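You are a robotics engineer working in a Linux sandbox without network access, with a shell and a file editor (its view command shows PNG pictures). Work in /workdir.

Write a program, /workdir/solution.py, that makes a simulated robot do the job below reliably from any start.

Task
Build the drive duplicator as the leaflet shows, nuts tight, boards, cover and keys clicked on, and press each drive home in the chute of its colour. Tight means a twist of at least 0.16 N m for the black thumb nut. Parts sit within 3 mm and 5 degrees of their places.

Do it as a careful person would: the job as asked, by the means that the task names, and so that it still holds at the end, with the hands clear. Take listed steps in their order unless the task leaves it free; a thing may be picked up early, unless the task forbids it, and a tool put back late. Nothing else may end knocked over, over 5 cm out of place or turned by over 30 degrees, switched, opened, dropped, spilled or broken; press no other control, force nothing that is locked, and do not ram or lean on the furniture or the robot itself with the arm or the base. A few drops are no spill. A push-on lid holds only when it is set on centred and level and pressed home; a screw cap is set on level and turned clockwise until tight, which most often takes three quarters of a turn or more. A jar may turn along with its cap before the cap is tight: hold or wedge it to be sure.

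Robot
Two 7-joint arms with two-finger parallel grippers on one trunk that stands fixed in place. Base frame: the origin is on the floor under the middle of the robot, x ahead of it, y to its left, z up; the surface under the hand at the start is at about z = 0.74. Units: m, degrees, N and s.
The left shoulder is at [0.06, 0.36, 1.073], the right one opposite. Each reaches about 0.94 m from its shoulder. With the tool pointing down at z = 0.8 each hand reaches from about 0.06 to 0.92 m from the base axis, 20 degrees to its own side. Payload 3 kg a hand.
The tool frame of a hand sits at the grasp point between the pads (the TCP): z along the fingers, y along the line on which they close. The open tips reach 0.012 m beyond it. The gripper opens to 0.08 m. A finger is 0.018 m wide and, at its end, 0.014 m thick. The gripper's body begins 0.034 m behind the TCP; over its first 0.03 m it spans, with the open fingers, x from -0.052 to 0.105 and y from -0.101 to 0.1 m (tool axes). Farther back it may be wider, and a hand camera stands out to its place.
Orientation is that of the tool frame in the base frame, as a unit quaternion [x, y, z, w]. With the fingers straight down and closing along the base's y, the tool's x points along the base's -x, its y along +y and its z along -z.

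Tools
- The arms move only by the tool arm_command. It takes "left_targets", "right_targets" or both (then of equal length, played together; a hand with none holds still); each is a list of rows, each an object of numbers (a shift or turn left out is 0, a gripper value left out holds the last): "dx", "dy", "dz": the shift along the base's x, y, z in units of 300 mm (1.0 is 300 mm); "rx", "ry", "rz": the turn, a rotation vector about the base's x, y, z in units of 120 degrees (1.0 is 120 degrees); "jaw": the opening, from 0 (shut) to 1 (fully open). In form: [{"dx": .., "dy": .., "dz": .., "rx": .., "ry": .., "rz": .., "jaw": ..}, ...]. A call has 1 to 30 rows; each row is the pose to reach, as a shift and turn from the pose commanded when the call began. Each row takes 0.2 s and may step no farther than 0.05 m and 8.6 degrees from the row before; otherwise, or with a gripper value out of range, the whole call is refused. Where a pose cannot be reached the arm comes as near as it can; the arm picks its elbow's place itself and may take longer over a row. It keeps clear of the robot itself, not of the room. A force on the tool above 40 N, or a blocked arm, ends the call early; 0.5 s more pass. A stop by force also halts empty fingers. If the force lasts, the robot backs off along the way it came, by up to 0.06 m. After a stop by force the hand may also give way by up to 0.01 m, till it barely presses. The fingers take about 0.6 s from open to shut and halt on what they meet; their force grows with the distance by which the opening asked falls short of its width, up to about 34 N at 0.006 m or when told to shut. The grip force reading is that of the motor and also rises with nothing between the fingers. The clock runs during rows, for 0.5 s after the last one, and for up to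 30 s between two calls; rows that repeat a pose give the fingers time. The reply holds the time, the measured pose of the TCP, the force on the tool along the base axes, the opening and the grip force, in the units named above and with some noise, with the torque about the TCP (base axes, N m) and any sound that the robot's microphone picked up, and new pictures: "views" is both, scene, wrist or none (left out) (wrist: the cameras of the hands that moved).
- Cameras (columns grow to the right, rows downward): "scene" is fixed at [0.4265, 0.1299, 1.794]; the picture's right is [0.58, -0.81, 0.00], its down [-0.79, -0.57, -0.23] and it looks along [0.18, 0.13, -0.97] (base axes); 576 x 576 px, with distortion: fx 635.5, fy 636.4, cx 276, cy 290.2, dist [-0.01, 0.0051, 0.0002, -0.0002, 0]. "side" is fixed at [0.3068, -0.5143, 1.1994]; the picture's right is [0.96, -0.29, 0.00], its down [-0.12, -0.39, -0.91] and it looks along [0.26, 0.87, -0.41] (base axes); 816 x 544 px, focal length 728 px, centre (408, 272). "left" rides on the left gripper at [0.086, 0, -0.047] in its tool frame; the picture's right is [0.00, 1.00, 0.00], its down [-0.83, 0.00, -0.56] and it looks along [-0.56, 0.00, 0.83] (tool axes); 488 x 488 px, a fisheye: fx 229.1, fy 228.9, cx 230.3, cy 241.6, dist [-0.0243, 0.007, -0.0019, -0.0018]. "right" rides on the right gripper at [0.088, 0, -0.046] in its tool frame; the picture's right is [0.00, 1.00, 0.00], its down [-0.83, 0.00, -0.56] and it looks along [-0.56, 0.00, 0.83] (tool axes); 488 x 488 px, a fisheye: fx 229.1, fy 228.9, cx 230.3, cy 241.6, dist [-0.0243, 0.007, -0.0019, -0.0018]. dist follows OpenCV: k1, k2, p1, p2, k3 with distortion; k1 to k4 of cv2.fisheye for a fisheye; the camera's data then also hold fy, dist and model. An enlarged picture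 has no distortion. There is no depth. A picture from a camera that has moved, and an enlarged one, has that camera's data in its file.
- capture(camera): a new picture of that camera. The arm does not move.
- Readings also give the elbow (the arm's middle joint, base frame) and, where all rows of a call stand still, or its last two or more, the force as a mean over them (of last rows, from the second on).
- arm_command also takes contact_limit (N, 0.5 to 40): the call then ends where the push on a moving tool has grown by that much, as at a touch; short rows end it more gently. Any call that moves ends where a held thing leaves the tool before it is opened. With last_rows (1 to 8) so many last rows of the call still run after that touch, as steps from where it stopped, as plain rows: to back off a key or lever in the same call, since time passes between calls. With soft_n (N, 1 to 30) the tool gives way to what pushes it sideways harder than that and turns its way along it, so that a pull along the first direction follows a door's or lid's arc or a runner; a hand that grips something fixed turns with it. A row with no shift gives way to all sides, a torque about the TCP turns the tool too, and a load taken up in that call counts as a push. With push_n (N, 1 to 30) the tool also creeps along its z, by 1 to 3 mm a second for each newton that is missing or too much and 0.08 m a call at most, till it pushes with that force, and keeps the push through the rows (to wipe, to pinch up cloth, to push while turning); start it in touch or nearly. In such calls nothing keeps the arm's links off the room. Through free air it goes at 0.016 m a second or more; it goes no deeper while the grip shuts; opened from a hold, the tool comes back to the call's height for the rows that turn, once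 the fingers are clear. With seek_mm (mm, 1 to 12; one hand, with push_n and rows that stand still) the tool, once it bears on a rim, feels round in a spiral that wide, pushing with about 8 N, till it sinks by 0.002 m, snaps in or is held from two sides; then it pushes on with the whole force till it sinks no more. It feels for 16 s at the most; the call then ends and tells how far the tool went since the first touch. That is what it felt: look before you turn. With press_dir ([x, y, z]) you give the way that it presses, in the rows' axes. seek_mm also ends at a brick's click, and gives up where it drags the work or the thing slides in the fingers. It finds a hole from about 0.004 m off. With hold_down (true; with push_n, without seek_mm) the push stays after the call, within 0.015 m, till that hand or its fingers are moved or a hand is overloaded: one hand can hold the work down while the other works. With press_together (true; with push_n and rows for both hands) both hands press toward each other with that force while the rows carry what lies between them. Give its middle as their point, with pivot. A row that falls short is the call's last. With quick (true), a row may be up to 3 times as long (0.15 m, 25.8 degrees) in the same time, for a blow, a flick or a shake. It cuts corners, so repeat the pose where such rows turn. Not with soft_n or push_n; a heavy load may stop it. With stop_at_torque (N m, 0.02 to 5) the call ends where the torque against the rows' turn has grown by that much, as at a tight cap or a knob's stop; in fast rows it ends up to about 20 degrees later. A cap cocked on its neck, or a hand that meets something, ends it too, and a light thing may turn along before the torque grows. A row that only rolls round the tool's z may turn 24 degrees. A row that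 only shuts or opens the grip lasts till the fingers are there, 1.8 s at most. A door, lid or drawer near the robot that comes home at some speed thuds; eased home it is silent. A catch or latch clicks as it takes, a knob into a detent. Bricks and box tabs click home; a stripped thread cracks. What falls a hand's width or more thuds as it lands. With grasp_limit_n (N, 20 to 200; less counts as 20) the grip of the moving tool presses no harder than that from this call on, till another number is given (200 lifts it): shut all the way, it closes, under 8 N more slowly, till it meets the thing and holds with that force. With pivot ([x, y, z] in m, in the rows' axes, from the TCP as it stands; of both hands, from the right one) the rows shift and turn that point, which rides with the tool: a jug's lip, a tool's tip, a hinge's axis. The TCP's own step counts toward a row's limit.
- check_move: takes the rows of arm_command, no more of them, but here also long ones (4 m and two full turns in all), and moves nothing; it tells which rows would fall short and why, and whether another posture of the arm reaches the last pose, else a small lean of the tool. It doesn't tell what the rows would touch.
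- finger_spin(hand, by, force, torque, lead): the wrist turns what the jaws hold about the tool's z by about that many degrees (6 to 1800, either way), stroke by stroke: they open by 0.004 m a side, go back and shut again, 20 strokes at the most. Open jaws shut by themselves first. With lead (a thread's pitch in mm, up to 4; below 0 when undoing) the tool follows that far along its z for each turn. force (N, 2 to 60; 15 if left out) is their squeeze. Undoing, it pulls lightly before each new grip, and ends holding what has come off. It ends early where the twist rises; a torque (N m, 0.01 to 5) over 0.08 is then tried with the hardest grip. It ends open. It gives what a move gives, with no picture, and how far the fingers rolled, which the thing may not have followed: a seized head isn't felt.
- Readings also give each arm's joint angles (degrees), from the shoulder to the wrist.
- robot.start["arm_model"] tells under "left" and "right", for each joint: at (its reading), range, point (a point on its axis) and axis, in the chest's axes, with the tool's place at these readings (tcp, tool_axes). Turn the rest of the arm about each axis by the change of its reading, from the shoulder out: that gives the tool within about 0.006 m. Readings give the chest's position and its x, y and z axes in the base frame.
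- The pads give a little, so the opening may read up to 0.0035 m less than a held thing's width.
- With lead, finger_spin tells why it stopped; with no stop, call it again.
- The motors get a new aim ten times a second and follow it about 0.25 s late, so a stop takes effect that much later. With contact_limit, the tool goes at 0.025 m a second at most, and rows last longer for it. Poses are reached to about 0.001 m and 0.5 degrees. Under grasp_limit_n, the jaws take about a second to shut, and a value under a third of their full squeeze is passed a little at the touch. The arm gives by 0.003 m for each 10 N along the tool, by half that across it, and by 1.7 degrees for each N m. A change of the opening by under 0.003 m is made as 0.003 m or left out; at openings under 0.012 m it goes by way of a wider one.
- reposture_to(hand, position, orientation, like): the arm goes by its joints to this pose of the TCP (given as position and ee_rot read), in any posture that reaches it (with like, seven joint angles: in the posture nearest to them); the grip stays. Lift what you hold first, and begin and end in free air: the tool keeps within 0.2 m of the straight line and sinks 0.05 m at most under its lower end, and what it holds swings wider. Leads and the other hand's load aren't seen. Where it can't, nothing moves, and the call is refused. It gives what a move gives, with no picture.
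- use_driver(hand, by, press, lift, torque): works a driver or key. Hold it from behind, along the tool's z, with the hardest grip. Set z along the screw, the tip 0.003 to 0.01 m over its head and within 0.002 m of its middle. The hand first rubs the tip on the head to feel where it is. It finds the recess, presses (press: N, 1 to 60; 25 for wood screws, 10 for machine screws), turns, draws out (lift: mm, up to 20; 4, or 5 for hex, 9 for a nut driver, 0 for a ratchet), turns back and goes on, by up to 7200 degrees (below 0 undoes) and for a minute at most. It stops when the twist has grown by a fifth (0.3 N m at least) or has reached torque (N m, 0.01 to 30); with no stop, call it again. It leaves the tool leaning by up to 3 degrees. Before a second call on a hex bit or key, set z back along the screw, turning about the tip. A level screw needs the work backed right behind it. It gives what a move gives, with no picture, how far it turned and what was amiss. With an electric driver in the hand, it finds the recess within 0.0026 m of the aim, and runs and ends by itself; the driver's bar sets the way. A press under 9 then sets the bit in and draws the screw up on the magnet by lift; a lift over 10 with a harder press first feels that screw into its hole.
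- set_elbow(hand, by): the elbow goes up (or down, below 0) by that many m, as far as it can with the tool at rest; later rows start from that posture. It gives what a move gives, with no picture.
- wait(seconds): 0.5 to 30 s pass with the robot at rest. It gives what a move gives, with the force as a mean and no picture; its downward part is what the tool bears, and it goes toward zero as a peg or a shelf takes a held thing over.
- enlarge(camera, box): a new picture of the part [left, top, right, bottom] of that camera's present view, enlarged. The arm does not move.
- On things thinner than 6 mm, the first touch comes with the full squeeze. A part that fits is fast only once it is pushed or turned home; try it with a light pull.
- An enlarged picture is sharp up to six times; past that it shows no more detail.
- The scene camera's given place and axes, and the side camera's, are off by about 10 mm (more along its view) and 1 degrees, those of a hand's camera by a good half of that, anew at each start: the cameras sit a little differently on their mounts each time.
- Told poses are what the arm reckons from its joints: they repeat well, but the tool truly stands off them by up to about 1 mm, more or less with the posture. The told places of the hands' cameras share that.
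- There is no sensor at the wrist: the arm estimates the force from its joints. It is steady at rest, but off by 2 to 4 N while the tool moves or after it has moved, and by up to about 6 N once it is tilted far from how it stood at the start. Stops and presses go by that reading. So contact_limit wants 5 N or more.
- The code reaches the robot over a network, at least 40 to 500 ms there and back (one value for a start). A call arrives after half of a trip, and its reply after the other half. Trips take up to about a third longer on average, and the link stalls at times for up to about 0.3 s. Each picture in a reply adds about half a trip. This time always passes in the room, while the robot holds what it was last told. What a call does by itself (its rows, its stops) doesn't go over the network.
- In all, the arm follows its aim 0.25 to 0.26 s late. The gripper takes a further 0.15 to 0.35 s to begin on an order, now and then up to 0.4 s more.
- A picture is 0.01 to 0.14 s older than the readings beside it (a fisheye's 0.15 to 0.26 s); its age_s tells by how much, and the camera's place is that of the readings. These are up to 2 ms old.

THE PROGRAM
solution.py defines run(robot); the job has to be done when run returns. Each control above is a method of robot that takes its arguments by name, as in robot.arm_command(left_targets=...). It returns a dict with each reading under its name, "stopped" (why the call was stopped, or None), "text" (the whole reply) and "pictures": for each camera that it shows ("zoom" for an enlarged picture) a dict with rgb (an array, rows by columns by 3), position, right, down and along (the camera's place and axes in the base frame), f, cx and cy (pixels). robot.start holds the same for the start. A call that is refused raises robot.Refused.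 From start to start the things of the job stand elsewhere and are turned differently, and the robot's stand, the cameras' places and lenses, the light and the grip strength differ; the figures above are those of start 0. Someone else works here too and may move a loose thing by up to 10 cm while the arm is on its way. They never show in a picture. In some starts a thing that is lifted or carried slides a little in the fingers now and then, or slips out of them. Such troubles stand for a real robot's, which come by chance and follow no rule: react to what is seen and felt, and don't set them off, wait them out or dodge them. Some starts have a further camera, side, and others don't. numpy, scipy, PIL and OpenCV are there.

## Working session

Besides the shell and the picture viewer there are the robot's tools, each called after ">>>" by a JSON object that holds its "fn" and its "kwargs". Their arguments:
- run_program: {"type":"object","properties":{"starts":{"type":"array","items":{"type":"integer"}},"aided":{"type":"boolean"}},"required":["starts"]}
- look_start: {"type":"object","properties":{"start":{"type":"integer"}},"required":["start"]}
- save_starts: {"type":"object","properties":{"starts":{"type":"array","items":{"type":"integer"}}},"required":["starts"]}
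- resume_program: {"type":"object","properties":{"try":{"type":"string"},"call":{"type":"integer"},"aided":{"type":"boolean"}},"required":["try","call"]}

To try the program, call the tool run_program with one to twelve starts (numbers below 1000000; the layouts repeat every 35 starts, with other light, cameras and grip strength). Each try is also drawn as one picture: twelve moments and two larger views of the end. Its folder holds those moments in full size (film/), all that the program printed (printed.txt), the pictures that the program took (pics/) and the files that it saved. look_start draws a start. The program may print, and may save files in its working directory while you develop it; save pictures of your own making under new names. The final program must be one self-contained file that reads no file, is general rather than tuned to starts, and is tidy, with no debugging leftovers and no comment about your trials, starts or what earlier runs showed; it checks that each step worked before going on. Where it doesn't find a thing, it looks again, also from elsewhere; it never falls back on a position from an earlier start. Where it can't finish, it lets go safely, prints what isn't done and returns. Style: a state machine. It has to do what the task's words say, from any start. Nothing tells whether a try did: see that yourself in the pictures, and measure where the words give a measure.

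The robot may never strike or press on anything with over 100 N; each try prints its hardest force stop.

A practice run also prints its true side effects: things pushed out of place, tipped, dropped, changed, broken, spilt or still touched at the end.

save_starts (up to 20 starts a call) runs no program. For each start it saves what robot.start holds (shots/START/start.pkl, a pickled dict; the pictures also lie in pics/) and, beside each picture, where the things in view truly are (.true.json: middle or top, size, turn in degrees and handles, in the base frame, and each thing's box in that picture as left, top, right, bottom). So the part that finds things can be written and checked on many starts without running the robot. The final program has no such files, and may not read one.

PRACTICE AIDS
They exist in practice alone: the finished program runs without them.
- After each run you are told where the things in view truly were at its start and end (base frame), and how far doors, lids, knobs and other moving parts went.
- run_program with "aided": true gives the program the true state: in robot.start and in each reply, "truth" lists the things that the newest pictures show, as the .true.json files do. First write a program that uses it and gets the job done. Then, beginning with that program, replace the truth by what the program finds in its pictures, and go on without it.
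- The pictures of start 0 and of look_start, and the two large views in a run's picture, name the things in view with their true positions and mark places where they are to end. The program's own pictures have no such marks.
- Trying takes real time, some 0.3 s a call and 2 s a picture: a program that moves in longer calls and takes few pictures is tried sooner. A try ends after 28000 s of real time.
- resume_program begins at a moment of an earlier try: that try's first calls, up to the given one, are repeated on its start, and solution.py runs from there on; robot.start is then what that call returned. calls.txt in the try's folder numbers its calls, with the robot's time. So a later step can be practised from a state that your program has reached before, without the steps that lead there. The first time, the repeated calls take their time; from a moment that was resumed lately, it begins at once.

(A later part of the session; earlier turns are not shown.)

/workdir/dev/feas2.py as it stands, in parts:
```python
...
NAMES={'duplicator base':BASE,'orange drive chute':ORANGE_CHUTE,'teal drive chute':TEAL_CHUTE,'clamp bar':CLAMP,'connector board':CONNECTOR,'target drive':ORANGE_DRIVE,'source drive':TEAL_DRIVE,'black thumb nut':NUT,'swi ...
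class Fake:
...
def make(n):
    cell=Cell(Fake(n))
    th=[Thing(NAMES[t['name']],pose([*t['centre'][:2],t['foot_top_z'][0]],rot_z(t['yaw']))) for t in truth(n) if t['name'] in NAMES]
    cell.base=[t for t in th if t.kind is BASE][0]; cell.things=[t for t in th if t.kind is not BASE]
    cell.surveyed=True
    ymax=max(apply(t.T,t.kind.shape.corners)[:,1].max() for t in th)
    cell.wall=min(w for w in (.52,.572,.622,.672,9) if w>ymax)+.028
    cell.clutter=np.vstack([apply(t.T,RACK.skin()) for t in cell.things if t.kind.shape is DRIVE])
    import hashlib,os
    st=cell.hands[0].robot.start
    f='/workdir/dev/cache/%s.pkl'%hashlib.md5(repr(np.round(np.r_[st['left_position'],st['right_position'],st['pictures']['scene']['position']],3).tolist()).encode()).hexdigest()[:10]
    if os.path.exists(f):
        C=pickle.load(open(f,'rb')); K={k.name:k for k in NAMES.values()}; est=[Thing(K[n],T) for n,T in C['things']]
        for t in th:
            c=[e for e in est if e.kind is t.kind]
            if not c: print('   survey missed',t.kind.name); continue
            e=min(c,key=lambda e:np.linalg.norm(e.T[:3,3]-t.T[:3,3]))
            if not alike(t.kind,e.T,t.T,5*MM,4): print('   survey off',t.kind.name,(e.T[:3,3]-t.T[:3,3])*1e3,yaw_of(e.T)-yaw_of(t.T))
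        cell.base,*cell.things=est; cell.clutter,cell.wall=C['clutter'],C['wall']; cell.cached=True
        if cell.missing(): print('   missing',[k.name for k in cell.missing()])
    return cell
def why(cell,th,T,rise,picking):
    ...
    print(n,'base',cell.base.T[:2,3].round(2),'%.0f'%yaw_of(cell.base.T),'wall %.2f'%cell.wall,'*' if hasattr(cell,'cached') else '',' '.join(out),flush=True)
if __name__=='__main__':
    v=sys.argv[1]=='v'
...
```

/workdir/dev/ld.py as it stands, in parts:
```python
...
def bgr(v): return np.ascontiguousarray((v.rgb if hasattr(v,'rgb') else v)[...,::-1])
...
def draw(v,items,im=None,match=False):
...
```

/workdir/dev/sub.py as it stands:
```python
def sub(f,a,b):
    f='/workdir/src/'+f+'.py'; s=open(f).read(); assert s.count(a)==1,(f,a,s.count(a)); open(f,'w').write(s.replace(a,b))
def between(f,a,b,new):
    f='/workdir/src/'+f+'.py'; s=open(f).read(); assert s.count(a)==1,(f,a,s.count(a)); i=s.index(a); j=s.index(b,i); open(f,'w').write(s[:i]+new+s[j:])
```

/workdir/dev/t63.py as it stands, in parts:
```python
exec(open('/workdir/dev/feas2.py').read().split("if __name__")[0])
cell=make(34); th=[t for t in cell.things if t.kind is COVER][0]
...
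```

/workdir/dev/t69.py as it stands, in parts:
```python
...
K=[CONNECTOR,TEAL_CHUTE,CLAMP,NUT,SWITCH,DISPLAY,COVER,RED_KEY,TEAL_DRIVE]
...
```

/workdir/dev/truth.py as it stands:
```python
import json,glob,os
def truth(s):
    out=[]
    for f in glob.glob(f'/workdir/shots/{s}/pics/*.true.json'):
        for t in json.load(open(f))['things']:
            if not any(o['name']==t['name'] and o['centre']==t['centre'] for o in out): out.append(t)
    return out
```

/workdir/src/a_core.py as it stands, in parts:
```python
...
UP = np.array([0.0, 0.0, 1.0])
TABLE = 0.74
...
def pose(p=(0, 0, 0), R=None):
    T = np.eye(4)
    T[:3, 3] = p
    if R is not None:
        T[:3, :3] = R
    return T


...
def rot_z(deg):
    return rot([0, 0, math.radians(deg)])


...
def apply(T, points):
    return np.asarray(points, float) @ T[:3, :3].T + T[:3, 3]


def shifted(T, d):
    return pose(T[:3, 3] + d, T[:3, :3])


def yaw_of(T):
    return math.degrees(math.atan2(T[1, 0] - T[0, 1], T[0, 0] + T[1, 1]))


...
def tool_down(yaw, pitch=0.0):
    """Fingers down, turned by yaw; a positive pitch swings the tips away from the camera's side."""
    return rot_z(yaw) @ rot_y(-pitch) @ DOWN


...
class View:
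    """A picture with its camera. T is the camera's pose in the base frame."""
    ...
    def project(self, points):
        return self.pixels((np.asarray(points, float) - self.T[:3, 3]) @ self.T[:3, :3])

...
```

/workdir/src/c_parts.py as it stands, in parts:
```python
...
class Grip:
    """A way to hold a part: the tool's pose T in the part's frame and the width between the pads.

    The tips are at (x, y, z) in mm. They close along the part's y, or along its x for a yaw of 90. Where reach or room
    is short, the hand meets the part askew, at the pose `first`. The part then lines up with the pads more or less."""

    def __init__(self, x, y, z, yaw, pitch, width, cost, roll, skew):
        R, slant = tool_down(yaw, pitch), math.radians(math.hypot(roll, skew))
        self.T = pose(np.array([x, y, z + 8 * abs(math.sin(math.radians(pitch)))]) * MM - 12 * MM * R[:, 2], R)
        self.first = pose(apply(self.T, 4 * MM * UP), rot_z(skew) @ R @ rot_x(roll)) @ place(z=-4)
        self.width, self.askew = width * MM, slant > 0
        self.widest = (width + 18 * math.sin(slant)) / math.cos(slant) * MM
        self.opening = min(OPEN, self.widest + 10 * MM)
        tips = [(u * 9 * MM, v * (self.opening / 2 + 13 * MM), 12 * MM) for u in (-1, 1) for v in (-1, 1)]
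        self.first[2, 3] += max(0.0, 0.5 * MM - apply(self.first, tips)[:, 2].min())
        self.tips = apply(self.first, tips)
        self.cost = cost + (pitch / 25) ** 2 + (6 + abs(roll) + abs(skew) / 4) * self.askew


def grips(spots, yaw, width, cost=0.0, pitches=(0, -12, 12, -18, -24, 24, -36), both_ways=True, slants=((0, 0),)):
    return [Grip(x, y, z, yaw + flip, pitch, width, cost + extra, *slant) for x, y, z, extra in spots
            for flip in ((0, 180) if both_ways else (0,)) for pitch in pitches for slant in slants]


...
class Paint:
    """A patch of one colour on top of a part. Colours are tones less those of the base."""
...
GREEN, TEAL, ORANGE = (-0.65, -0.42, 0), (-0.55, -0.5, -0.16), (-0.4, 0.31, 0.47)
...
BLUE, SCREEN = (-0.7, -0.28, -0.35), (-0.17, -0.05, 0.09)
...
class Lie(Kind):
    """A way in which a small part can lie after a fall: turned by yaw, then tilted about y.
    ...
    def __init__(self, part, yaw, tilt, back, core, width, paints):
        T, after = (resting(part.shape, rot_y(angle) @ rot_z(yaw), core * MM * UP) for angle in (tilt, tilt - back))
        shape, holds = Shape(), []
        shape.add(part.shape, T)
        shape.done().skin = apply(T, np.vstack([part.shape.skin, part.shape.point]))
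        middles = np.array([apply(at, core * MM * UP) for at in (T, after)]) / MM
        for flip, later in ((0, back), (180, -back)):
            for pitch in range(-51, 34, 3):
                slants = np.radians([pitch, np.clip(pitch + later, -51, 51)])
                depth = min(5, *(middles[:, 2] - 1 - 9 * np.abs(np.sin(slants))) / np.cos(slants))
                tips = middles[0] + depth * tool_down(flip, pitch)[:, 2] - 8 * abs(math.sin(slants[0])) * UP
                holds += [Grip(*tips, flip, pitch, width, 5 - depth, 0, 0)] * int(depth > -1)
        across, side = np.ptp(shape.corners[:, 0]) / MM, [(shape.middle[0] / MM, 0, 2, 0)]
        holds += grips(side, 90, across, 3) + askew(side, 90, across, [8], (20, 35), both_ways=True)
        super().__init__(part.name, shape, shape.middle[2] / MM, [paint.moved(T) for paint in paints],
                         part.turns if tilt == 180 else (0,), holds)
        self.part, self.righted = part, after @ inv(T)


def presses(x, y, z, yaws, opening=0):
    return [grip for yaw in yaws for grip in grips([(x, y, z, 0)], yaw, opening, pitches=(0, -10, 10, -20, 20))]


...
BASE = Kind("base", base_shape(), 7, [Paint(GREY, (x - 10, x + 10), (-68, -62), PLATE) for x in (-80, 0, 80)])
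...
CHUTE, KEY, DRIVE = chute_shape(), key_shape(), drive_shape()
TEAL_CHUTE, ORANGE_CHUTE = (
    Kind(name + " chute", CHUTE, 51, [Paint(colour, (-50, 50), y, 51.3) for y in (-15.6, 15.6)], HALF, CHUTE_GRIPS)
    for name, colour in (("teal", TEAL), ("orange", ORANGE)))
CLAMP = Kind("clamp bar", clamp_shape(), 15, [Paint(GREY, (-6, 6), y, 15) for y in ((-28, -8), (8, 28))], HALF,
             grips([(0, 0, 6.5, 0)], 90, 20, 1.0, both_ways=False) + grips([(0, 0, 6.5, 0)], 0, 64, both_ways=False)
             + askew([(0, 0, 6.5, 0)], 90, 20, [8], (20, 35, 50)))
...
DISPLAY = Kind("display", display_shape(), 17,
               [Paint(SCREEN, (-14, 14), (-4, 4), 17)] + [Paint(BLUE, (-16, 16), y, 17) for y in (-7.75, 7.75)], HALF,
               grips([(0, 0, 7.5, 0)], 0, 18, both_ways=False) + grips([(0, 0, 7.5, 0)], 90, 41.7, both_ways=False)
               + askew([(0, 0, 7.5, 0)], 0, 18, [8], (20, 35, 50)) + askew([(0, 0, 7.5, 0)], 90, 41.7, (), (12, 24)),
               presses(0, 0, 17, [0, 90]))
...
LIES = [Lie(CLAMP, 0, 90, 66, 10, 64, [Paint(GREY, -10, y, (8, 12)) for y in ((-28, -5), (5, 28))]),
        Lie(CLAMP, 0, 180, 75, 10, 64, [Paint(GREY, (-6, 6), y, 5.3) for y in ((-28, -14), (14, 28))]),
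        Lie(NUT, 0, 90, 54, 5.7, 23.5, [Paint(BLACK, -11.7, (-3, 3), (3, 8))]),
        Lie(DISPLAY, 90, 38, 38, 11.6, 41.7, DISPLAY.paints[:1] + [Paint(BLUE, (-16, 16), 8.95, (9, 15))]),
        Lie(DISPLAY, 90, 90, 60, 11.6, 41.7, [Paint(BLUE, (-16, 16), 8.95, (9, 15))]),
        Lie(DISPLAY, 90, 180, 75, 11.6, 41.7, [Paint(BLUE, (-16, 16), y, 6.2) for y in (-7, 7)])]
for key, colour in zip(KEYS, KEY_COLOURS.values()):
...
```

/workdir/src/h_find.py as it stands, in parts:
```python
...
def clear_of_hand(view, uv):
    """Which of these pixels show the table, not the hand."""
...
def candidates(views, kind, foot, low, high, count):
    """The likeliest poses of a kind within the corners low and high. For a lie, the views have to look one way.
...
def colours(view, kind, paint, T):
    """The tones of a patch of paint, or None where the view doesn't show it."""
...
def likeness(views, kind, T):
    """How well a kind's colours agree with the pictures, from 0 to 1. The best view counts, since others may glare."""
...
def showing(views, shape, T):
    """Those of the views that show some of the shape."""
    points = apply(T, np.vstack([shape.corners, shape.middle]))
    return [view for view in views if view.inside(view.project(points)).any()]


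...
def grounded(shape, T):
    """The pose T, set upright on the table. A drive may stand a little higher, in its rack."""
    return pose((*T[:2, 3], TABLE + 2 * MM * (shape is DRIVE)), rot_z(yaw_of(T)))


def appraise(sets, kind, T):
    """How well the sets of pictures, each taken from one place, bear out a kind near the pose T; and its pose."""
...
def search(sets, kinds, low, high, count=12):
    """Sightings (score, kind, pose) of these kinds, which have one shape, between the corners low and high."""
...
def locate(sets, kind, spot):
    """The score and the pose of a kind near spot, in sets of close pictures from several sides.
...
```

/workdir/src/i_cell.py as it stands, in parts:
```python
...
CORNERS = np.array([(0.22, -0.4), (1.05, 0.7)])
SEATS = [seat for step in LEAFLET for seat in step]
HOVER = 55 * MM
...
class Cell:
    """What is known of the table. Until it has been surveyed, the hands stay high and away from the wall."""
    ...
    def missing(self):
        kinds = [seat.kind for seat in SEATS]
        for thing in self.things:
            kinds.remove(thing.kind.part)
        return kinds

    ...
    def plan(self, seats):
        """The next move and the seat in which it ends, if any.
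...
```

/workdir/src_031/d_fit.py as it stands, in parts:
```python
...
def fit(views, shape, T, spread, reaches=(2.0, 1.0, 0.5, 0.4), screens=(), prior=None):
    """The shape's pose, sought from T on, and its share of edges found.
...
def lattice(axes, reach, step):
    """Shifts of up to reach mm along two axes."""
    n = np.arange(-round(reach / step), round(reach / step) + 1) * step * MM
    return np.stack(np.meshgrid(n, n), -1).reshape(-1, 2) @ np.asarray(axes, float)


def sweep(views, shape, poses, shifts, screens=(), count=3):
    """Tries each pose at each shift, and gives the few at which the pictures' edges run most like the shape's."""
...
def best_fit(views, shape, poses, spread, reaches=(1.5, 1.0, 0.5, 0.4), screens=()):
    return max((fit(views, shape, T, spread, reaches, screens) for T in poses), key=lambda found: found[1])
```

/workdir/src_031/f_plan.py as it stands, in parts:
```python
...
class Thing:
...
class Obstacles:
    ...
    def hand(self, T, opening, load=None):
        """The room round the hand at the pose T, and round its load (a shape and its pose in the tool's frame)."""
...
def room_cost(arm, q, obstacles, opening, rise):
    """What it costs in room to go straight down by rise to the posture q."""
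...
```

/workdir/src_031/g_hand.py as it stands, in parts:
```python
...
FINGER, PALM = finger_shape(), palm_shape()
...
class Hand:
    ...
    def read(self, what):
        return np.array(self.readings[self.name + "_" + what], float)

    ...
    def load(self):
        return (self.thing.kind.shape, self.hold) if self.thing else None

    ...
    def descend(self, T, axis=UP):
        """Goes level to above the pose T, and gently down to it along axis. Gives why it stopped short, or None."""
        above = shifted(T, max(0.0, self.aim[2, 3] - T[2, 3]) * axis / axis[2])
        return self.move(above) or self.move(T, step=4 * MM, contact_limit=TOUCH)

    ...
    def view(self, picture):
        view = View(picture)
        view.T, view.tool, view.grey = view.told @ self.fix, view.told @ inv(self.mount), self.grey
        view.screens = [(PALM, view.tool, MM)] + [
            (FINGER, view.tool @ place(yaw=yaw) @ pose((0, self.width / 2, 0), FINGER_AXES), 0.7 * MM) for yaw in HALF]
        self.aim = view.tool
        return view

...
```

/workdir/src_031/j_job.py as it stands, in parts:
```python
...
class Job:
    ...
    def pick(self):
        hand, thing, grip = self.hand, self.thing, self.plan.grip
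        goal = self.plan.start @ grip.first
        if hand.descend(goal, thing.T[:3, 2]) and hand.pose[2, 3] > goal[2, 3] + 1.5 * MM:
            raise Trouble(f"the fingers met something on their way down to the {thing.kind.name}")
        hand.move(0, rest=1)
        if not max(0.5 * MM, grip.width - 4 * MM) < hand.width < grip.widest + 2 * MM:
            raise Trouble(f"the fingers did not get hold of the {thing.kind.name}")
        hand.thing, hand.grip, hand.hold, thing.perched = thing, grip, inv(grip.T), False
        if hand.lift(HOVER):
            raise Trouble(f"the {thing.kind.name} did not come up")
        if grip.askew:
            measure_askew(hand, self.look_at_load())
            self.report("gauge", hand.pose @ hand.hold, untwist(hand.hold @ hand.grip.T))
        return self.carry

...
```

```bash
cd /workdir; cat > dev/sv2.py <<'E'
exec(open('/workdir/dev/feas2.py').read().split("if __name__")[0])
import hashlib,os
class St: pass
SURVEYS=[(22,n) for n in (9,10,11,12,13,14,15)]+[(23,n) for n in (17,20,22,23,27)]+[(26,n) for n in (16,18,19,21,24,25,26)]+[(28,n) for n in range(28,35)]+[(32,n) for n in (35,37,38,39,40,42,43)]
def hands_of(run,n):
    f=f'/workdir/runs/{run:03d}_start{n}/cell01.pkl'
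    if os.path.exists(f): return pickle.load(open(f,'rb'))['hands']
    st=Fake(n).start
    return pickle.load(open('/workdir/dev/cache/%s.pkl'%hashlib.md5(repr(np.round(np.r_[st['left_position'],st['right_position'],st['pictures']['scene']['position']],3).tolist()).encode()).hexdigest()[:10],'rb'))['hands']
def rec(f):
    r=pickle.load(open(f,'rb'))
    if r['pic']['rgb'].ndim<3: r['pic']['rgb']=cv2.imdecode(r['pic']['rgb'],1)
    r['v']=View(r['pic']); r['v'].T=r['v'].told@r['fix']; r['v'].tool=r['tool']; r['v'].screens=[(PALM if a else FINGER,T,g) for a,T,g in r['screens']]
    return r
def pics(run,n,nums,H=None):
    H=H or hands_of(run,n); out=[]
    for k in nums:
        r=rec(glob.glob(f'/workdir/runs/{run:03d}_start{n}/p{k:03d}_*.pkl')[0]); fix,grey=H[r['cam']=='right']
        r['v'].T=r['v'].told@fix; r['v'].grey=grey; out.append(r)
    return out
def stations_of(run,n):
    R=pics(run,n,range(72)); out=[]
    for k in range(0,72,12):
        s=St(); s.wholes=[R[k+i]['v'] for i in (0,10,11)]; s.zooms=[r['v'] for r in R[k+1:k+10]]; out.append(s)
    return out
def true_things(n): return [Thing(NAMES[t['name']],pose([*t['centre'][:2],t['foot_top_z'][0]],rot_z(t['yaw']))) for t in truth(n%35) if t['name'] in NAMES]
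E
cat > dev/t60.py <<'E'
exec(open('/workdir/dev/sv2.py').read())
S=stations_of(32,40); sets=[s.zooms for s in S]; tt=[t for t in true_things(40) if t.kind is CLAMP]
for sc,k,T in sorted(search(sets,[CLAMP],*CORNERS),key=lambda s:-s[0]): print(round(sc,2),T[:2,3],round(yaw_of(T)))
ims=[]
for t in tt:
    print('true',t.T[:2,3],appraise(sets,CLAMP,t.T)[0])
    for views in sets:
        vs=showing(views,CLAMP.shape,t.T)
        if vs:
            T,s=fit(vs,CLAMP.shape,t.T,(3,3,.7,.3,.3,3)); print('  from',views[0].T[:2,3],'sup %.2f like %.2f'%(s,likeness(vs,CLAMP,T)),[np.round(np.median(c,0),2) for v in vs for c in [colours(v,CLAMP,CLAMP.paints[0],T)] if c is not None], 'cand',[round(float(np.linalg.norm((C-t.T)[:2,3]))*1e3) for C in candidates(views,CLAMP,TABLE,t.T[:2,3]-.05,t.T[:2,3]+.05,2)])
            u=vs[0].project(t.T[:3,3]).astype(int); im=cv2.getRectSubPix(bgr(vs[0]),(200,200),tuple(map(float,u))); ims.append(im)
cv2.imwrite('v/a.png',np.hstack(ims[:6]))
E
python3 dev/t60.py
```

```text
0.84 [0.585 0.337] 101
0.61 [0.588 0.337] 101
0.53 [0.705 0.218] 0
0.48 [0.673 0.458] -180
0.48 [0.673 0.458] 0
0.47 [0.673 0.453] -180
0.46 [0.949 0.051] -1
0.43 [0.693 0.459] 180
0.43 [0.693 0.459] 0
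0.42 [0.693 0.454] 0
0.42 [0.845 0.519] 86
0.38 [0.596 0.339] 101
0.37 [0.934 0.357] 0
0.35 [0.413 0.144] 139
0.34 [ 0.742 -0.057] 86
0.31 [ 0.628 -0.153] 90
true [0.585 0.337] 0.8394666545920111
  from [0.45  0.357] sup 0.89 like 0.96 [array([-0.19, -0.  ,  0.  ])] cand [1, 47]
  from [0.62  0.197] sup 0.87 like 0.91 [array([-0.31, -0.01, -0.  ]), array([-0.28, -0.01, -0.  ])] cand [1, 9]
  from [0.78  0.382] sup 0.99 like 0.70 [array([0.41, 0.02, 0.01])] cand [1, 16]
  from [ 0.457 -0.049] sup 0.74 like 0.90 [array([-0.23, -0.02, -0.  ])] cand [3, 12]
  from [0.752 0.103] sup 0.95 like 1.00 [array([-0.09, -0.01,  0.  ]), array([-0.07, -0.01,  0.  ])] cand [1, 13]
true [0.846 0.517] 0.4225599422635282
  from [0.45  0.357] sup 0.90 like 0.27 [] cand [2, 11]
  from [0.62  0.197] sup 0.87 like 0.00 [] cand [10, 2]
  from [0.78  0.382] sup 0.90 like 0.34 [array([-0.7 , -0.04, -0.  ]), array([-0.67, -0.03, -0.  ]), array([-0.69, -0.03, -0.  ])] cand [1, 17]
  from [0.752 0.103] sup 0.92 like 0.33 [array([-0.65, -0.02,  0.01])] cand [2, 7]
  from [ 0.733 -0.154] sup 0.92 like 0.41 [array([-0.59, -0.02,  0.  ])] cand [2, 22]
```

```bash
cd /workdir; mkdir -p dev/sight; cat > dev/t61.py <<'E'
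exec(open('/workdir/dev/sv2.py').read())
def details(sets,kind,T):
    shape, fits, T = kind.shape, [], grounded(kind.shape, T)
    spread = (3, 3, 1.5, 1, 1, 3) if shape is DRIVE else (3, 3, 0.7, 0.3, 0.3, 3)
    for views in sorted(sets, key=lambda views: np.linalg.norm(views[0].T[:3, 3] - T[:3, 3]))[:3]:
        views = showing(views, shape, T)
        if any(clear_of_hand(view, view.project(apply(T, [kind.top * UP])))[0] for view in views):
            rough = sweep(views, shape, [T], lattice(np.eye(3)[:2], 4, 1), count=2)
            found, support = best_fit(views, shape, rough, spread, (1.5, 1.0, 0.7))
            tn=[[c for c in (colours(v,kind,p,found) for v in views) if c is not None] for p in kind.paints]
            fits.append((support, likeness(views, kind, found), found, tn))
    return fits
_app=appraise
for run,n in SURVEYS[int(sys.argv[1])::2][::-1]:
    if os.path.exists(f'dev/sight/{n}.pkl'): continue
    t0=time.time(); S=stations_of(run,n); sets=[s.zooms for s in S]; out=[]
    def appraise(sets,kind,T):
        f=details(sets,kind,T); out.append((kind.name,T,f,False)); return 0,T
    kinds=list(dict.fromkeys(s.kind for s in SEATS))
    for shape in dict.fromkeys(k.shape for k in kinds):
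        if shape not in (DRIVE,CHUTE): search(sets,[k for k in kinds if k.shape is shape],*CORNERS)
    for t in true_things(n):
        if t.kind.shape not in (DRIVE,CHUTE,BASE.shape): out.append((t.kind.name,t.T,details(sets,t.kind,t.T),True))
    pickle.dump(out,open(f'dev/sight/{n}.pkl','wb')); print(run,n,len(out),round(time.time()-t0),flush=True)
E
export OMP_NUM_THREADS=1; (python3 dev/t61.py 0 > /tmp/f0 2>&1 &) ; (python3 dev/t61.py 1 > /tmp/f1 2>&1 &); cat src/f_plan.py
```

```text
# ---------------------------------------------------------------- what stands where, and how the hand gets past it

HAND_BOXES = MM * np.array([[(-19, -102, -45), (19, 102, -34)], [(-24, -104, -110), (24, 104, -45)],
                            [(-53, -30, -110), (45, 30, -45)], [(45, -20, -95), (108, 20, -48)]])
HAND_CORNERS = np.array([(x, y, z) for box in HAND_BOXES for x in box[:, 0] for y in box[:, 1] for z in box[:, 2]])
FINGER_BONUS = 3 * MM
LEAST_ROOM, AMPLE_ROOM = 3.2 * MM, 14 * MM
RELEASE, SLACK = 3 * MM, 5 * MM


def box_room(points, low, high):
    d = np.maximum(low - points, points - high)
    return np.linalg.norm(np.maximum(d, 0), axis=-1) + np.minimum(d.max(-1), 0)


def hand_room(points, opening, slack):
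    """How far the hand is from these points, given in the tool's frame. The fingers may come nearer than the rest."""
    x, y, z = points.T
    across = np.abs(y) - opening / 2
    thickness = 13.5 * MM + 0.2 * (12 * MM - z)
    d = np.stack([np.abs(x) - 9 * MM, np.maximum(-across, across - thickness),
                  np.maximum(z - 12 * MM, -36 * MM - z)])
    room = np.linalg.norm(np.maximum(d, 0), axis=0) + np.minimum(d.max(0), 0) + FINGER_BONUS
    return min([room.min()] + [box_room(points, *box).min() + slack for box in HAND_BOXES])


class Thing:
    def __init__(self, kind, T):
        self.kind, self.T, self.seat, self.relays, self.perched = kind, T, None, 0, False


class Obstacles:
    """Points that the arm keeps away from, together with the table and the wall on the left.

    With slack, the hand's body and the links may use up the margins that their models have."""

    def __init__(self, points, table, wall, slack=0.0):
        self.points, self.table, self.wall, self.slack = points, table, wall, slack
        self.tall = points[points[:, 2] > table + 0.06]

    def near(self, T, reach):
        close = np.abs(self.points[:, :2] - T[:2, 3]).max(1) < reach
        return self.points[close & (self.points[:, 2] > T[2, 3] - reach + 0.1)]

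    def hand(self, T, opening, load=None):
        """The room round the hand at the pose T, and round its load (a shape and its pose in the tool's frame)."""
        corners = apply(T, HAND_CORNERS)
        room = min(corners[:, 2].min() - self.table, self.wall - corners[:, 1].max() - SLACK + self.slack)
        points = self.near(T, 0.17)
        if len(points):
            room = min(room, hand_room(apply(inv(T), points), opening, self.slack))
        if load:
            shape, at = load[0], T @ load[1]
            corners = apply(at, shape.corners)
            room = min(room, corners[:, 2].min() - self.table, self.wall - corners[:, 1].max())
            points = self.near(at, 0.15)
            if len(points):
                room = min(room, box_room(apply(inv(at), points), shape.low, shape.high).min())
        return room

    def links(self, centres):
        room = np.minimum(centres[:, 2] - self.table, self.wall - centres[:, 1])
        if len(self.tall):
            room = np.minimum(room, cdist(centres, self.tall).min(1) + 4 * self.slack)
        return (room - LINK_RADII).min() - 10 * MM


def pose_costs(arm, poses, rise):
    """What it costs in reach to go down by rise to each of these poses, and the postures at them."""
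    q, low = arm.solve(poses)
    _, high = arm.solve([shifted(T, rise * UP) for T in poses], q)
    ends = np.minimum(low, high)
    return q, np.where(ends > 3, 4 * np.exp(-ends / 8) + (q[:, 4] / 90) ** 2, np.inf)


def room_cost(arm, q, obstacles, opening, rise):
    """What it costs in room to go straight down by rise to the posture q."""
    centres, T = arm.spheres(q)
    room = obstacles.links(centres[0])
    for up in (0, 0.15, 0.4, 0.7, 1):
        room = min(room, obstacles.hand(shifted(T[0], up * rise * UP), opening))
        if room < LEAST_ROOM:
            return np.inf
    return 3 * math.exp((LEAST_ROOM - room) / (2 * MM))


class Approach:
    """How one hand can come down, in each of these grips, on a part that has one of the poses in places.

    The room is worked out only as needed. Tool poses at which something went wrong before cost more."""

    def __init__(self, hand, grips, places, obstacles, rise, picking, mishaps):
        self.hand, self.grips, self.places = hand, grips, places
        self.obstacles, self.rise, self.picking, self.known = obstacles, rise, picking, {}
        poses = np.array([at @ (grip.first if picking else grip.T) for grip in grips for at in places])
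        q, costs = pose_costs(hand.arm, poses, rise)
        if picking:
            costs[[apply(at, grip.tips)[:, 2].min() < min(TABLE, at[2, 3]) - 0.5 * MM
                   for grip in grips for at in places]] = np.inf
        for T in mishaps:
            costs += 3 * (np.linalg.norm((poses - T)[:, :2] * (1, 1, 1, 25), axis=(1, 2)) < 0.5)
        self.postures, self.costs = q.reshape(len(grips), -1, 7), costs.reshape(len(grips), -1)

    def best(self, number):
        """The cost, the part's pose and the posture of the best way to come down in this grip."""
        if number not in self.known:
            grip, best = self.grips[number], (np.inf, None, None)
            opening = grip.opening if self.picking else grip.width + RELEASE
            for i in np.argsort(self.costs[number]):
                cost, q = self.costs[number, i], self.postures[number, i]
                if cost < best[0]:
                    cost += room_cost(self.hand.arm, q, self.obstacles, opening, self.rise)
                    best = min(best, (cost, self.places[i], q), key=lambda way: way[0])
            self.known[number] = best
        return self.known[number]


class Plan:
    """The cheapest grip in which a hand can both pick a thing up and put it down."""

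    def __init__(self, thing, pick, put, bar=np.inf):
        self.thing, self.hand, self.rise, self.cost = thing, pick.hand, put.rise, np.inf
        own = np.array([grip.cost for grip in pick.grips])
        bounds = own + pick.costs.min(1) + put.costs.min(1)
        for i in np.argsort(bounds):
            if bounds[i] < min(bar, self.cost) and pick.best(i)[0] < np.inf:
                cost = own[i] + pick.best(i)[0] + put.best(i)[0]
                if cost < self.cost:
                    self.cost, self.grip = cost, pick.grips[i]
                    (_, self.start, self.first), (_, self.goal, self.last) = pick.best(i), put.best(i)


def cheapest(thing, picks, puts, bar=np.inf):
    """The best of the hands' plans that costs less than bar, or None."""
    best = None
    for pick, put in zip(picks, puts):
        plan = Plan(thing, pick, put, bar)
        if plan.cost < bar:
            best, bar = plan, plan.cost
    return best


def way(arm, q0, q1):
    """Postures that take the tool from q0 to q1 along a straight line, turning about the upright."""
    share = np.linspace(0, 1, 13)[:, None]
    along = arm.chain(q0 + share * (q1 - q0))[2]
    yaw = np.unwrap([yaw_of(T[:3, :3] @ DOWN) for T in along], period=360)
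    A, B = (pose(along[i, :3, 3], rot_z(-yaw[i]) @ along[i, :3, :3]) for i in (0, -1))
    lean = math.degrees(math.acos(min(1.0, -max(A[2, 2], B[2, 2]))))
    n = math.ceil(max(np.linalg.norm(B[:3, 3] - A[:3, 3]) / 0.3, abs(yaw[-1] - yaw[0]) * lean / 3500,
                      np.abs(q1 - q0)[:6].max() / 70, 0.1))
    share = np.arange(1, n + 1) / n
    poses = [blend(A, B, s) for s in share]
    for T, s in zip(poses, share):
        T[:3, :3] = rot_z(yaw[0] + s * (yaw[-1] - yaw[0])) @ T[:3, :3]
    even = q0 + share[:, None] * (q1 - q0)
    q, ends = arm.solve(poses, even)
    good = (ends > 2) & (np.abs(q - even).max(1) < 50)
    good[-1] = False
    return np.where(good[:, None], q, even)


def way_room(arm, postures, obstacles, opening, load):
    steps = [np.linspace(a, b, 2 + int(np.abs(b - a).max() / 5)) for a, b in zip(postures, postures[1:])]
    return min(min(obstacles.links(centres), obstacles.hand(T, opening, load))
               for centres, T in zip(*arm.spheres(np.vstack(steps))))


def stepped(arm, q, height=0.0, left=np.inf):
    """The posture with the tool at least that high and at most that far left, drawn in as far as need be."""
    T = arm.chain(q)[2][0]
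    shift = np.array([0, min(0, left - T[1, 3]), max(0, height - T[2, 3])])
    if np.linalg.norm(shift) < 15 * MM:
        return q
    inward = unit((arm.shoulder - T[:3, 3]) * [1, 1, 0])
    there, ends = arm.solve([shifted(T, shift + d * inward) for d in np.arange(8) * 0.02], q)
    return there[np.argmax(ends > 3)] if np.any(ends > 3) else q


def detour(arm, q0, q1):
    """A posture halfway from q0 to q1 but farther out, which keeps the elbow from swinging behind the shoulder."""
    T = arm.chain((q0 + q1) / 2)[2][0]
    q, ends = arm.solve(shifted(T, 0.15 * unit((T[:3, 3] - arm.shoulder) * [1, 1, 0])), (q0 + q1) / 2)
    return q[0] if ends[0] > 3 else (q0 + q1) / 2


def route(arm, q0, q1, obstacles, opening, load):
    """The postures by which the tool gets from q0 to q1 as low and as straight as is safe, or None.

    If need be, it draws away from the wall before it turns, or goes round farther out."""
    tightest = min(way_room(arm, [q, q], obstacles, opening, load) for q in (q0, q1))
    best, most = None, min(0, tightest) - 3 * MM
    for direct, off_wall in ((True, 0), (True, 0.2), (False, 0), (False, 0.2)):
        for height in (0, 0.09, 0.13, 0.17, 0.21, 0.26, 0.31, 0.36):
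            ends = [stepped(arm, q, obstacles.table + height) for q in (q0, q1)]
            first, last = (stepped(arm, q, left=obstacles.wall - off_wall) for q in ends)
            if off_wall and first is ends[0] and last is ends[1]:
                break
            stops = [ends[0], first] + ([] if direct else [detour(arm, first, last)]) + [last, ends[1]]
            postures = [q for a, b in zip(stops, stops[1:]) if a is not b for q in way(arm, a, b)]
            postures = [ends[0]] * (ends[0] is not q0) + postures + [q1] * (ends[1] is not q1)
            room = way_room(arm, [q0] + postures, obstacles, opening, load)
            if room >= min(25 * MM, 0.8 * tightest):
                return postures
            if room > most:
                best, most = postures, room
    return best
```

```bash
cd /workdir; for d in runs/02[0-368]_* runs/032_*; do awk -v d=$(basename $d) '/^==/{n++; cur=$2" "$3} /held thing left/{printf "%s #%d %s; ", d,n,cur; f=1} END{if(f)print ""}' $d/log.txt; done; ls -d runs/02[0-368]_* runs/032_* | wc -l; cat /tmp/f0 /tmp/f1
```

```text
021_start0 #9 teal drive; 021_start0 #16 cover ->; 021_start0 #16 cover ->; 
021_start8 #1 connector board; 021_start8 #1 connector board; 021_start8 #3 connector board; 
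022_start11 #9 switch board; 022_start11 #9 switch board; 022_start11 #21 teal drive; 022_start11 #21 teal drive; 
022_start12 #1 connector board; 022_start12 #1 connector board; 
023_start20 #17 display ->; 
023_start23 #4 teal chute; 023_start23 #4 teal chute; 023_start23 #8 clamp bar; 023_start23 #8 clamp bar; 
026_start16 #13 cover ->; 026_start16 #18 orange drive; 026_start16 #20 orange drive; 026_start16 #20 orange drive; 
028_start31 #12 switch board; 028_start31 #12 switch board; 
028_start32 #16 orange drive; 
028_start33 #7 clamp bar; 
032_start35 #2 connector board; 032_start35 #7 teal chute; 
032_start39 #7 clamp bar; 
45
```

```bash
cd /workdir; for x in "021_start0 teal.drive" "022_start11 teal.drive" "026_start16 orange.drive" "028_start32 orange.drive"; do set -- $x; echo "--- $x"; awk -v p="$2" '/^==/{on=($0~p)} on&&/^==|held thing left|^!!|TROUBLE/' runs/$1/log.txt | sed -E 's/ +/ /g' | cut -c1-230 | head -12; done
```

```text
--- 021_start0 teal.drive
== teal drive -> spot left cost 0.47 w 26.00 at [ 0. 0. 138.] z [ 0. 0. -1.] askew 0 call 350 pic 96 t 564
!! TROUBLE in set_down : the teal drive has slipped out of the fingers
 #365 569.2 l arm_ [387.4 19.9 905.1] F [ 0.3 2. -0.5] w0.0 g27 STOP: stopped in row 1 (left hand): the held thing left the tool; the commanded pose is now the 
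== teal drive -> spot left cost 0.98 w 26.00 at [ 0. 0. 138.] z [ 0. 0. -1.] askew 0 call 393 pic 117 t 607
!! TROUBLE in sight : the teal drive is not where it was
--- 022_start11 teal.drive
== teal drive -> teal drive right cost 8.14 w 26.00 at [ 8. -0. 146.] z [-0.64 0. -0.77] askew 0 call 957 pic 321 t 1423
== teal drive -> spot right cost 13.58 w 26.00 at [ -6. 0. 140.] z [ 0.5 -0. -0.87] askew 0 call 965 pic 323 t 1432
== teal drive -> teal drive left cost 2.72 w 26.00 at [ 0. 0. 138.] z [ 0. 0. -1.] askew 0 call 983 pic 326 t 1449
 #994 1349.0 l repo [ 394. -103.7 1022. ] F [-0.2 -2.4 -0.4] w0.0 g30 heard: thud | stopped (left hand): the held thing left the tool; the commanded pose is now the measured one STOP: stopped (left hand): the held thing left the t
!! TROUBLE in carry : the left arm stopped on its way: stopped (left hand): the held thing left the tool; the commanded pose is now the measured one
!! TROUBLE in recover : the left arm stopped on its way: stopped (left hand): the arm was blocked; the commanded pose is now the measured one
!! after recover: [('source drive', [391, -106, 813], 46.0, 0)] missing []
!! after recover: [('source drive', [391, -106, 813], 46.0, 0)] missing []
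== teal drive -> teal drive left cost 3.32 w 26.00 at [ -2. 0. 139.] z [ 0.17 -0. -0.98] askew 0 call 1102 pic 407 t 1535
== teal drive -> teal drive left cost 3.04 w 26.00 at [ 2. 0. 139.] z [-0.17 0. -0.98] askew 0 call 1108 pic 408 t 1546
--- 026_start16 orange.drive
== orange drive -> spot left cost 0.98 w 26.00 at [ -2. 0. 139.] z [ 0.17 0. -0.98] askew 0 call 490 pic 185 t 968
== orange drive -> orange drive left cost 0.28 w 26.00 at [ 0. 0. 138.] z [ 0. 0. -1.] askew 0 call 939 pic 315 t 1712
 #948 1385.5 l arm_ [388.6 -99.3 933.4] F [ 0.4 -0.2 1.1] w0.0 g25 STOP: stopped in row 2 (left hand): the held thing left the tool; the commanded pose is now the 
!! TROUBLE in pick : the orange drive did not come up
!! after recover: [('target drive', [389, -95, 813], -179.0, 0)] missing []
== orange drive -> orange drive left cost 0.30 w 26.00 at [ 0. 0. 138.] z [ 0. 0. -1.] askew 0 call 979 pic 336 t 1746
!! TROUBLE in insert : the orange drive did not go into its place
!! after recover: [('target drive', [630, 156, 940], 79.0, 6), ('target drive', [614, 196, 1002], 0.0, 20), ('target drive', [610, 122, 1002], 160.0, 20)] missing []
== orange drive -> orange drive left cost 0.56 w 26.00 at [ -2. 0. 139.] z [ 0.17 -0. -0.98] askew 0 call 1083 pic 380 t 1892
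 #1092 1547.2 l repo [ 513.8 29.6 1003.6] F [2.7 0.3 2. ] w0.0 g25 heard: thud | stopped (left hand): the held thing left the tool; the commanded pose is now the measured one STOP: stopped (left hand): the held thing left the tool
!! TROUBLE in carry : the left arm stopped on its way: stopped (left hand): the held thing left the tool; the commanded pose is now the measured one
!! after recover: [('target drive', [640, 14, 774], 128.0, 90)] missing ['orange drive']
--- 028_start32 orange.drive
== orange drive -> orange drive right cost 0.45 w 26.00 at [ 0. 0. 138.] z [ 0. 0. -1.] askew 0 call 951 pic 271 t 1637
 #962 1303.9 r arm_ [765. -26.7 936. ] F [ 0.1 -1.6 0.6] w0.0 g26 STOP: stopped in row 2 (right hand): the held thing left the tool; the commanded pose is now the
!! TROUBLE in pick : the orange drive did not come up
!! face orange drive lead -0.57 pics 0 err [1]
!! after recover: [('target drive', [764, -27, 817], -111.0, 0)] missing []
== orange drive -> orange drive right cost 4.27 w 26.00 at [ 6. -0. 140.] z [-0.5 0. -0.87] askew 0 call 1031 pic 298 t 1727
```

```bash
cd /workdir; python3 - <<'E'
exec(open('/workdir/dev/sub.py').read())
sub('c_parts','''    is short, the hand meets the part askew, at the pose `first`. The part then lines up with the pads more or less."""

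    def __init__(self, x, y, z, yaw, pitch, width, cost, roll, skew):
        R, slant = tool_down(yaw, pitch), math.radians(math.hypot(roll, skew))
''','''    is short, the hand meets the part askew, at the pose `first`. The part then lines up with the pads more or less.
    The hand comes straight down, or along the fingers if they have to slant into an opening."""

    def __init__(self, x, y, z, yaw, pitch, width, cost, roll=0, skew=0, slanting=False):
        R, slant = tool_down(yaw, pitch), math.radians(math.hypot(roll, skew))
        self.axis = R[:, 2] / R[2, 2] if slanting else UP
''')
sub('c_parts','holds += [Grip(*tips, flip, pitch, width, 5 - depth, 0, 0)] * int(depth > -1)','holds += [Grip(*tips, flip, pitch, width, 5 - depth)] * int(depth > -1)')
sub('c_parts','''def presses(x, y, z''','''def chute_lie(chute, colour):
    """A chute on its side, with its mouth toward x. It is tilted back by an end wall, one finger in the mouth."""
    lie = Lie(chute, 90, 90, 87, 45, 4, [Paint(colour, x, 17.5, (8, 44)) for x in ((-50, -20), (20, 50))])
    lie.grips = ([Grip(0, y, 6.5, 0, pitch, 4, 0, slanting=True) for y in (-53.2, 53.2) for pitch in (-48, -45, -42)]
                 + grips([(-19, y, 24, abs(y) / 15) for y in (0, -25, 25)], 90, 51.8, 3))
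    return lie


def presses(x, y, z''')
sub('c_parts','''        Lie(DISPLAY, 90, 180, 75, 11.6, 41.7, [Paint(BLUE, (-16, 16), y, 6.2) for y in (-7, 7)])]''','''        Lie(DISPLAY, 90, 180, 75, 11.6, 41.7, [Paint(BLUE, (-16, 16), y, 6.2) for y in (-7, 7)]),
        chute_lie(TEAL_CHUTE, TEAL), chute_lie(ORANGE_CHUTE, ORANGE)]''')
sub('f_plan','''def room_cost(arm, q, obstacles, opening, rise):
    """What it costs in room to go straight down by rise to the posture q."""''','''def room_cost(arm, q, obstacles, opening, rise):
    """What it costs in room to go straight to the posture q from the point that lies the vector rise away."""''')
sub('f_plan','obstacles.hand(shifted(T[0], up * rise * UP), opening))','obstacles.hand(shifted(T[0], up * rise), opening))')
sub('f_plan','''                    cost += room_cost(self.hand.arm, q, self.obstacles, opening, self.rise)
''','''                    axis = self.places[i][:3, :3] @ grip.axis if self.picking else UP
                    cost += room_cost(self.hand.arm, q, self.obstacles, opening, self.rise * axis)
''')
sub('j_job','if hand.descend(goal, thing.T[:3, 2]) and','if hand.descend(goal, self.plan.start[:3, :3] @ grip.axis) and')
E
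grep -n "def tool_down" -A6 src/a_core.py; ls runs/032_start35 | sed -n '200,300p' | tr '\n' ' ' | cut -c1-1500; cat /tmp/f0 /tmp/f1
```

```text
102:def tool_down(yaw, pitch=0.0):
103-    """Fingers down, turned by yaw; a positive pitch swings the tips away from the camera's side."""
104-    return rot_z(yaw) @ rot_y(-pitch) @ DOWN
105-
106-
107-# ---------------------------------------------------------------- pictures
108-
p1071_recover.pkl p1072_recover.pkl p1073_recover.pkl p1074_recover.pkl p1075_recover.pkl p1076_recover.pkl p1077_recover.pkl p1078_recover.pkl p1079_examine.pkl p107_inspect.pkl p1080_examine.pkl p1081_examine.pkl p108_sight.pkl p109_recover.pkl p110_recover.pkl p111_recover.pkl p112_recover.pkl p113_recover.pkl p114_recover.pkl p115_recover.pkl p116_recover.pkl p117_recover.pkl p118_recover.pkl p119_recover.pkl p120_recover.pkl p121_recover.pkl p122_recover.pkl p123_recover.pkl p124_recover.pkl p125_recover.pkl p126_recover.pkl p127_recover.pkl p128_recover.pkl p129_examine.pkl p130_examine.pkl p131_examine.pkl p132_sight.pkl p133_set_down.pkl p134_sight.pkl p135_recover.pkl p136_recover.pkl p137_recover.pkl p138_recover.pkl p139_recover.pkl p140_recover.pkl p141_recover.pkl p142_recover.pkl p143_recover.pkl p144_recover.pkl p145_recover.pkl p146_recover.pkl p147_recover.pkl p148_recover.pkl p149_recover.pkl p150_recover.pkl p151_recover.pkl p152_recover.pkl p153_recover.pkl p154_recover.pkl p155_examine.pkl p156_examine.pkl p157_examine.pkl p158_sight.pkl p159_align.pkl p160_align.pkl p161_align.pkl p162_align.pkl p163_align.pkl p164_align.pkl p165_align.pkl p166_align.pkl p167_align.pkl p168_align.pkl p169_inspect.pkl p170_inspect.pkl p171_inspect.pkl p172_inspect.pkl p173_inspect.pkl p174_sight.pkl p175_sight.pkl p176_align.pkl p177_align.pkl p178_align.pkl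 p179_align.pkl p180_align.pkl p181_align.pkl p182_inspect.pkl p183_inspect.pkl p184_inspect.pkl p185_inspect.pkl p1
32 43 493 49
32 40 508 60
32 42 525 54
32 39 477 53
```

```bash
cd /workdir; cat >> dev/sv2.py <<'E'
def cell_of(run,n,k):
    D=f'/workdir/runs/{run:03d}_start{n}/'; C=pickle.load(open(D+'cell%02d.pkl'%k,'rb')); C1=pickle.load(open(D+'cell01.pkl','rb'))
    cell=Cell(Fake(n%35)); K={k.name:k for k in NAMES.values()}; th=[]
    for name,T,seat,relays,perched in C['things']:
        kind=K[name.split('/')[0]]
        if '/' in name: kind=[l for l in LIES if l.part is kind][int(name[-1])]
        t=Thing(kind,T); t.seat,t.relays,t.perched=None if seat is None else SEATS[seat],relays,perched; th.append(t)
    cell.base,*cell.things=th; cell.clutter,cell.wall,cell.surveyed,cell.mishaps=C1['clutter'],C['wall'],True,C['mishaps']
    return cell,[SEATS[i] for i in C['seats']]
E
cat > dev/t62.py <<'E'
exec(open('/workdir/dev/sv2.py').read())
fs=sorted(glob.glob('runs/032_start35/p[12][0-9][0-9]_*')); print([f.split('/')[-1][1:-4] for f in fs if 186<int(f.split('/')[-1][1:4])<276][::10])
R=pics(32,35,range(190,270)); sets=[[r['v'] for r in R[k+1:k+10]] for k in range(0,80,10)]
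print([s[0].T[:2,3].round(2) for s in sets], [r['v'].model for r in R[:11]])
L=[l for l in LIES if l.part is TEAL_CHUTE][0]
for ss in (sets[:2],sets):
  for k in (TEAL_CHUTE,L):
    t0=time.time()
    for sc,kk,T in sorted(search(ss,[k],*CORNERS),key=lambda s:-s[0])[:3]: print(k is L,round(sc,2),T[:3,3],round(yaw_of(T)))
    print('t',time.time()-t0)
E3=[[r['v']] for r in pics(32,35,range(270,273))]
for k in (TEAL_CHUTE,L):
    sc,T=locate(E3,k,np.array([.829,.236])); print(sc,T[:3,3],yaw_of(T))
cv2.imwrite('v/a.png',np.hstack([cv2.resize(draw(s[0],[(L.shape,T)]),(420,420)) for s in E3]))
E
OMP_NUM_THREADS=1 python3 dev/t62.py; sed -n 214,240p runs/032_start35/log.txt | cut -c1-60 | head -3
```

```text
['187_inspect', '197_recover', '207_recover', '217_recover', '227_recover', '237_recover', '247_recover', '257_recover', '267_recover']
[array([0.83, 0.31]), array([0.74, 0.25]), array([0.48, 0.39]), array([0.65, 0.23]), array([0.81, 0.41]), array([ 0.48, -0.02]), array([0.78, 0.13]), array([ 0.76, -0.13])] ['fisheye', None, None, None, None, None, None, None, None, None, 'fisheye']
False 0.34 [0.826 0.234 0.739] 89
t 1.5092699527740479
True 0.87 [0.856 0.231 0.741] 0
True 0.6 [0.856 0.227 0.742] 0
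True 0.47 [0.863 0.231 0.741] 0
t 7.884824752807617
False 0.34 [0.828 0.236 0.74 ] 90
False 0.34 [0.826 0.234 0.739] 89
t 9.482330799102783
True 0.87 [0.856 0.231 0.741] 0
True 0.86 [0.856 0.231 0.741] 0
True 0.86 [0.856 0.231 0.741] 0
t 60.77652096748352
0.2681722590799216 [0.828 0.231 0.747] 89.10381323642346
0.8224803499203815 [0.856 0.23  0.74 ] -0.12788267974853224
!! TROUBLE in pick : the teal chute did not come up
   #414 557.8 l arm_  [821.  278.2 898.6] F [ 3.6 -0.5 -0.6]
   #416 562.1 l repo  [791.6 293.8 982.1] F [ 3.5 -1.  -0.8]
```

View /workdir/v/a.png

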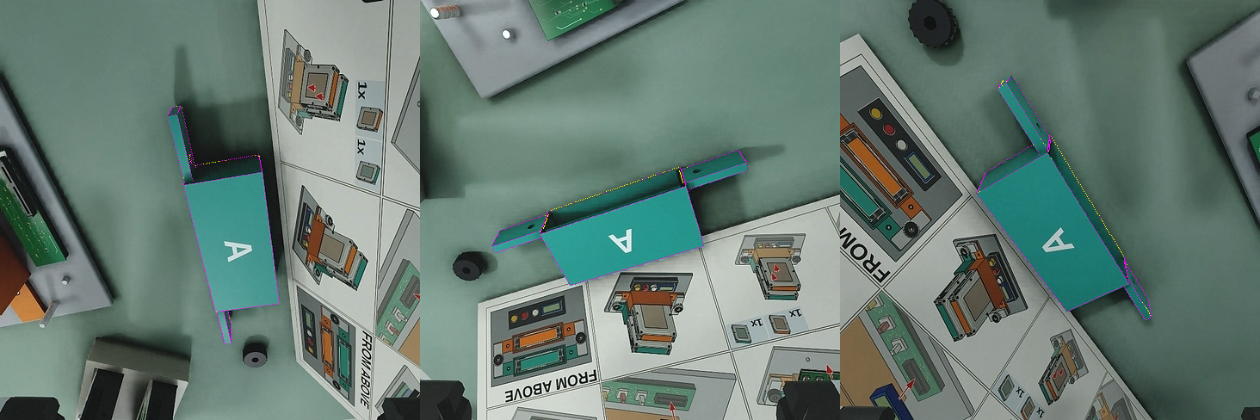

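```bash
cd /workdir; ls runs/032_start35/cell*; cat > dev/t63.py <<'E'
exec(open('/workdir/dev/sv2.py').read())
cell,seats=cell_of(32,35,8); print([s.name for s in seats],[k.name for k in cell.missing()])
L=[l for l in LIES if l.part is TEAL_CHUTE][0]
th=Thing(L,pose((.856,.2305,.74))); cell.things.append(th)
for step in range(3):
    t0=time.time(); p,seat=cell.plan(seats)
    if not p: print('none'); why(cell,th,th.T,HOVER,True); break
    print(p.thing.kind.name,p.hand.name,'cost %.1f'%p.cost,'w',p.grip.width,p.grip.T[:3,3]*1e3,p.grip.T[:3,2],'goal',p.goal[:3,3],yaw_of(p.goal),p.goal[2,2],'%.0fs'%(time.time()-t0))
    p.thing.T=p.goal
    if p.goal[2,2]<.9: break
E
OMP_NUM_THREADS=1 python3 dev/t63.py; cat /tmp/f0 /tmp/f1 | wc -l
```

```text
runs/032_start35/cell01.pkl
runs/032_start35/cell02.pkl
runs/032_start35/cell03.pkl
runs/032_start35/cell04.pkl
runs/032_start35/cell05.pkl
runs/032_start35/cell06.pkl
runs/032_start35/cell07.pkl
runs/032_start35/cell08.pkl
runs/032_start35/cell09.pkl
runs/032_start35/cell10.pkl
runs/032_start35/cell11.pkl
runs/032_start35/cell12.pkl
runs/032_start35/cell13.pkl
runs/032_start35/cell14.pkl
runs/032_start35/cell15.pkl
runs/032_start35/cell16.pkl
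runs/032_start35/cell17.pkl
['teal chute'] ['teal chute']
none
    pick teal chute [0.856 0.231] yaw 0 far [0.806, 0.991] n 29 ok 0
       left links 36 hand -17 [-19. -25.  36.] w52 [ 0. -0. -1.] [('rack', -17), ('teal chute', 8)]
       left links 36 hand -17 [-19. -25.  36.] w52 [ 0. -0. -1.] [('rack', -17), ('teal chute', 8)]
6
```

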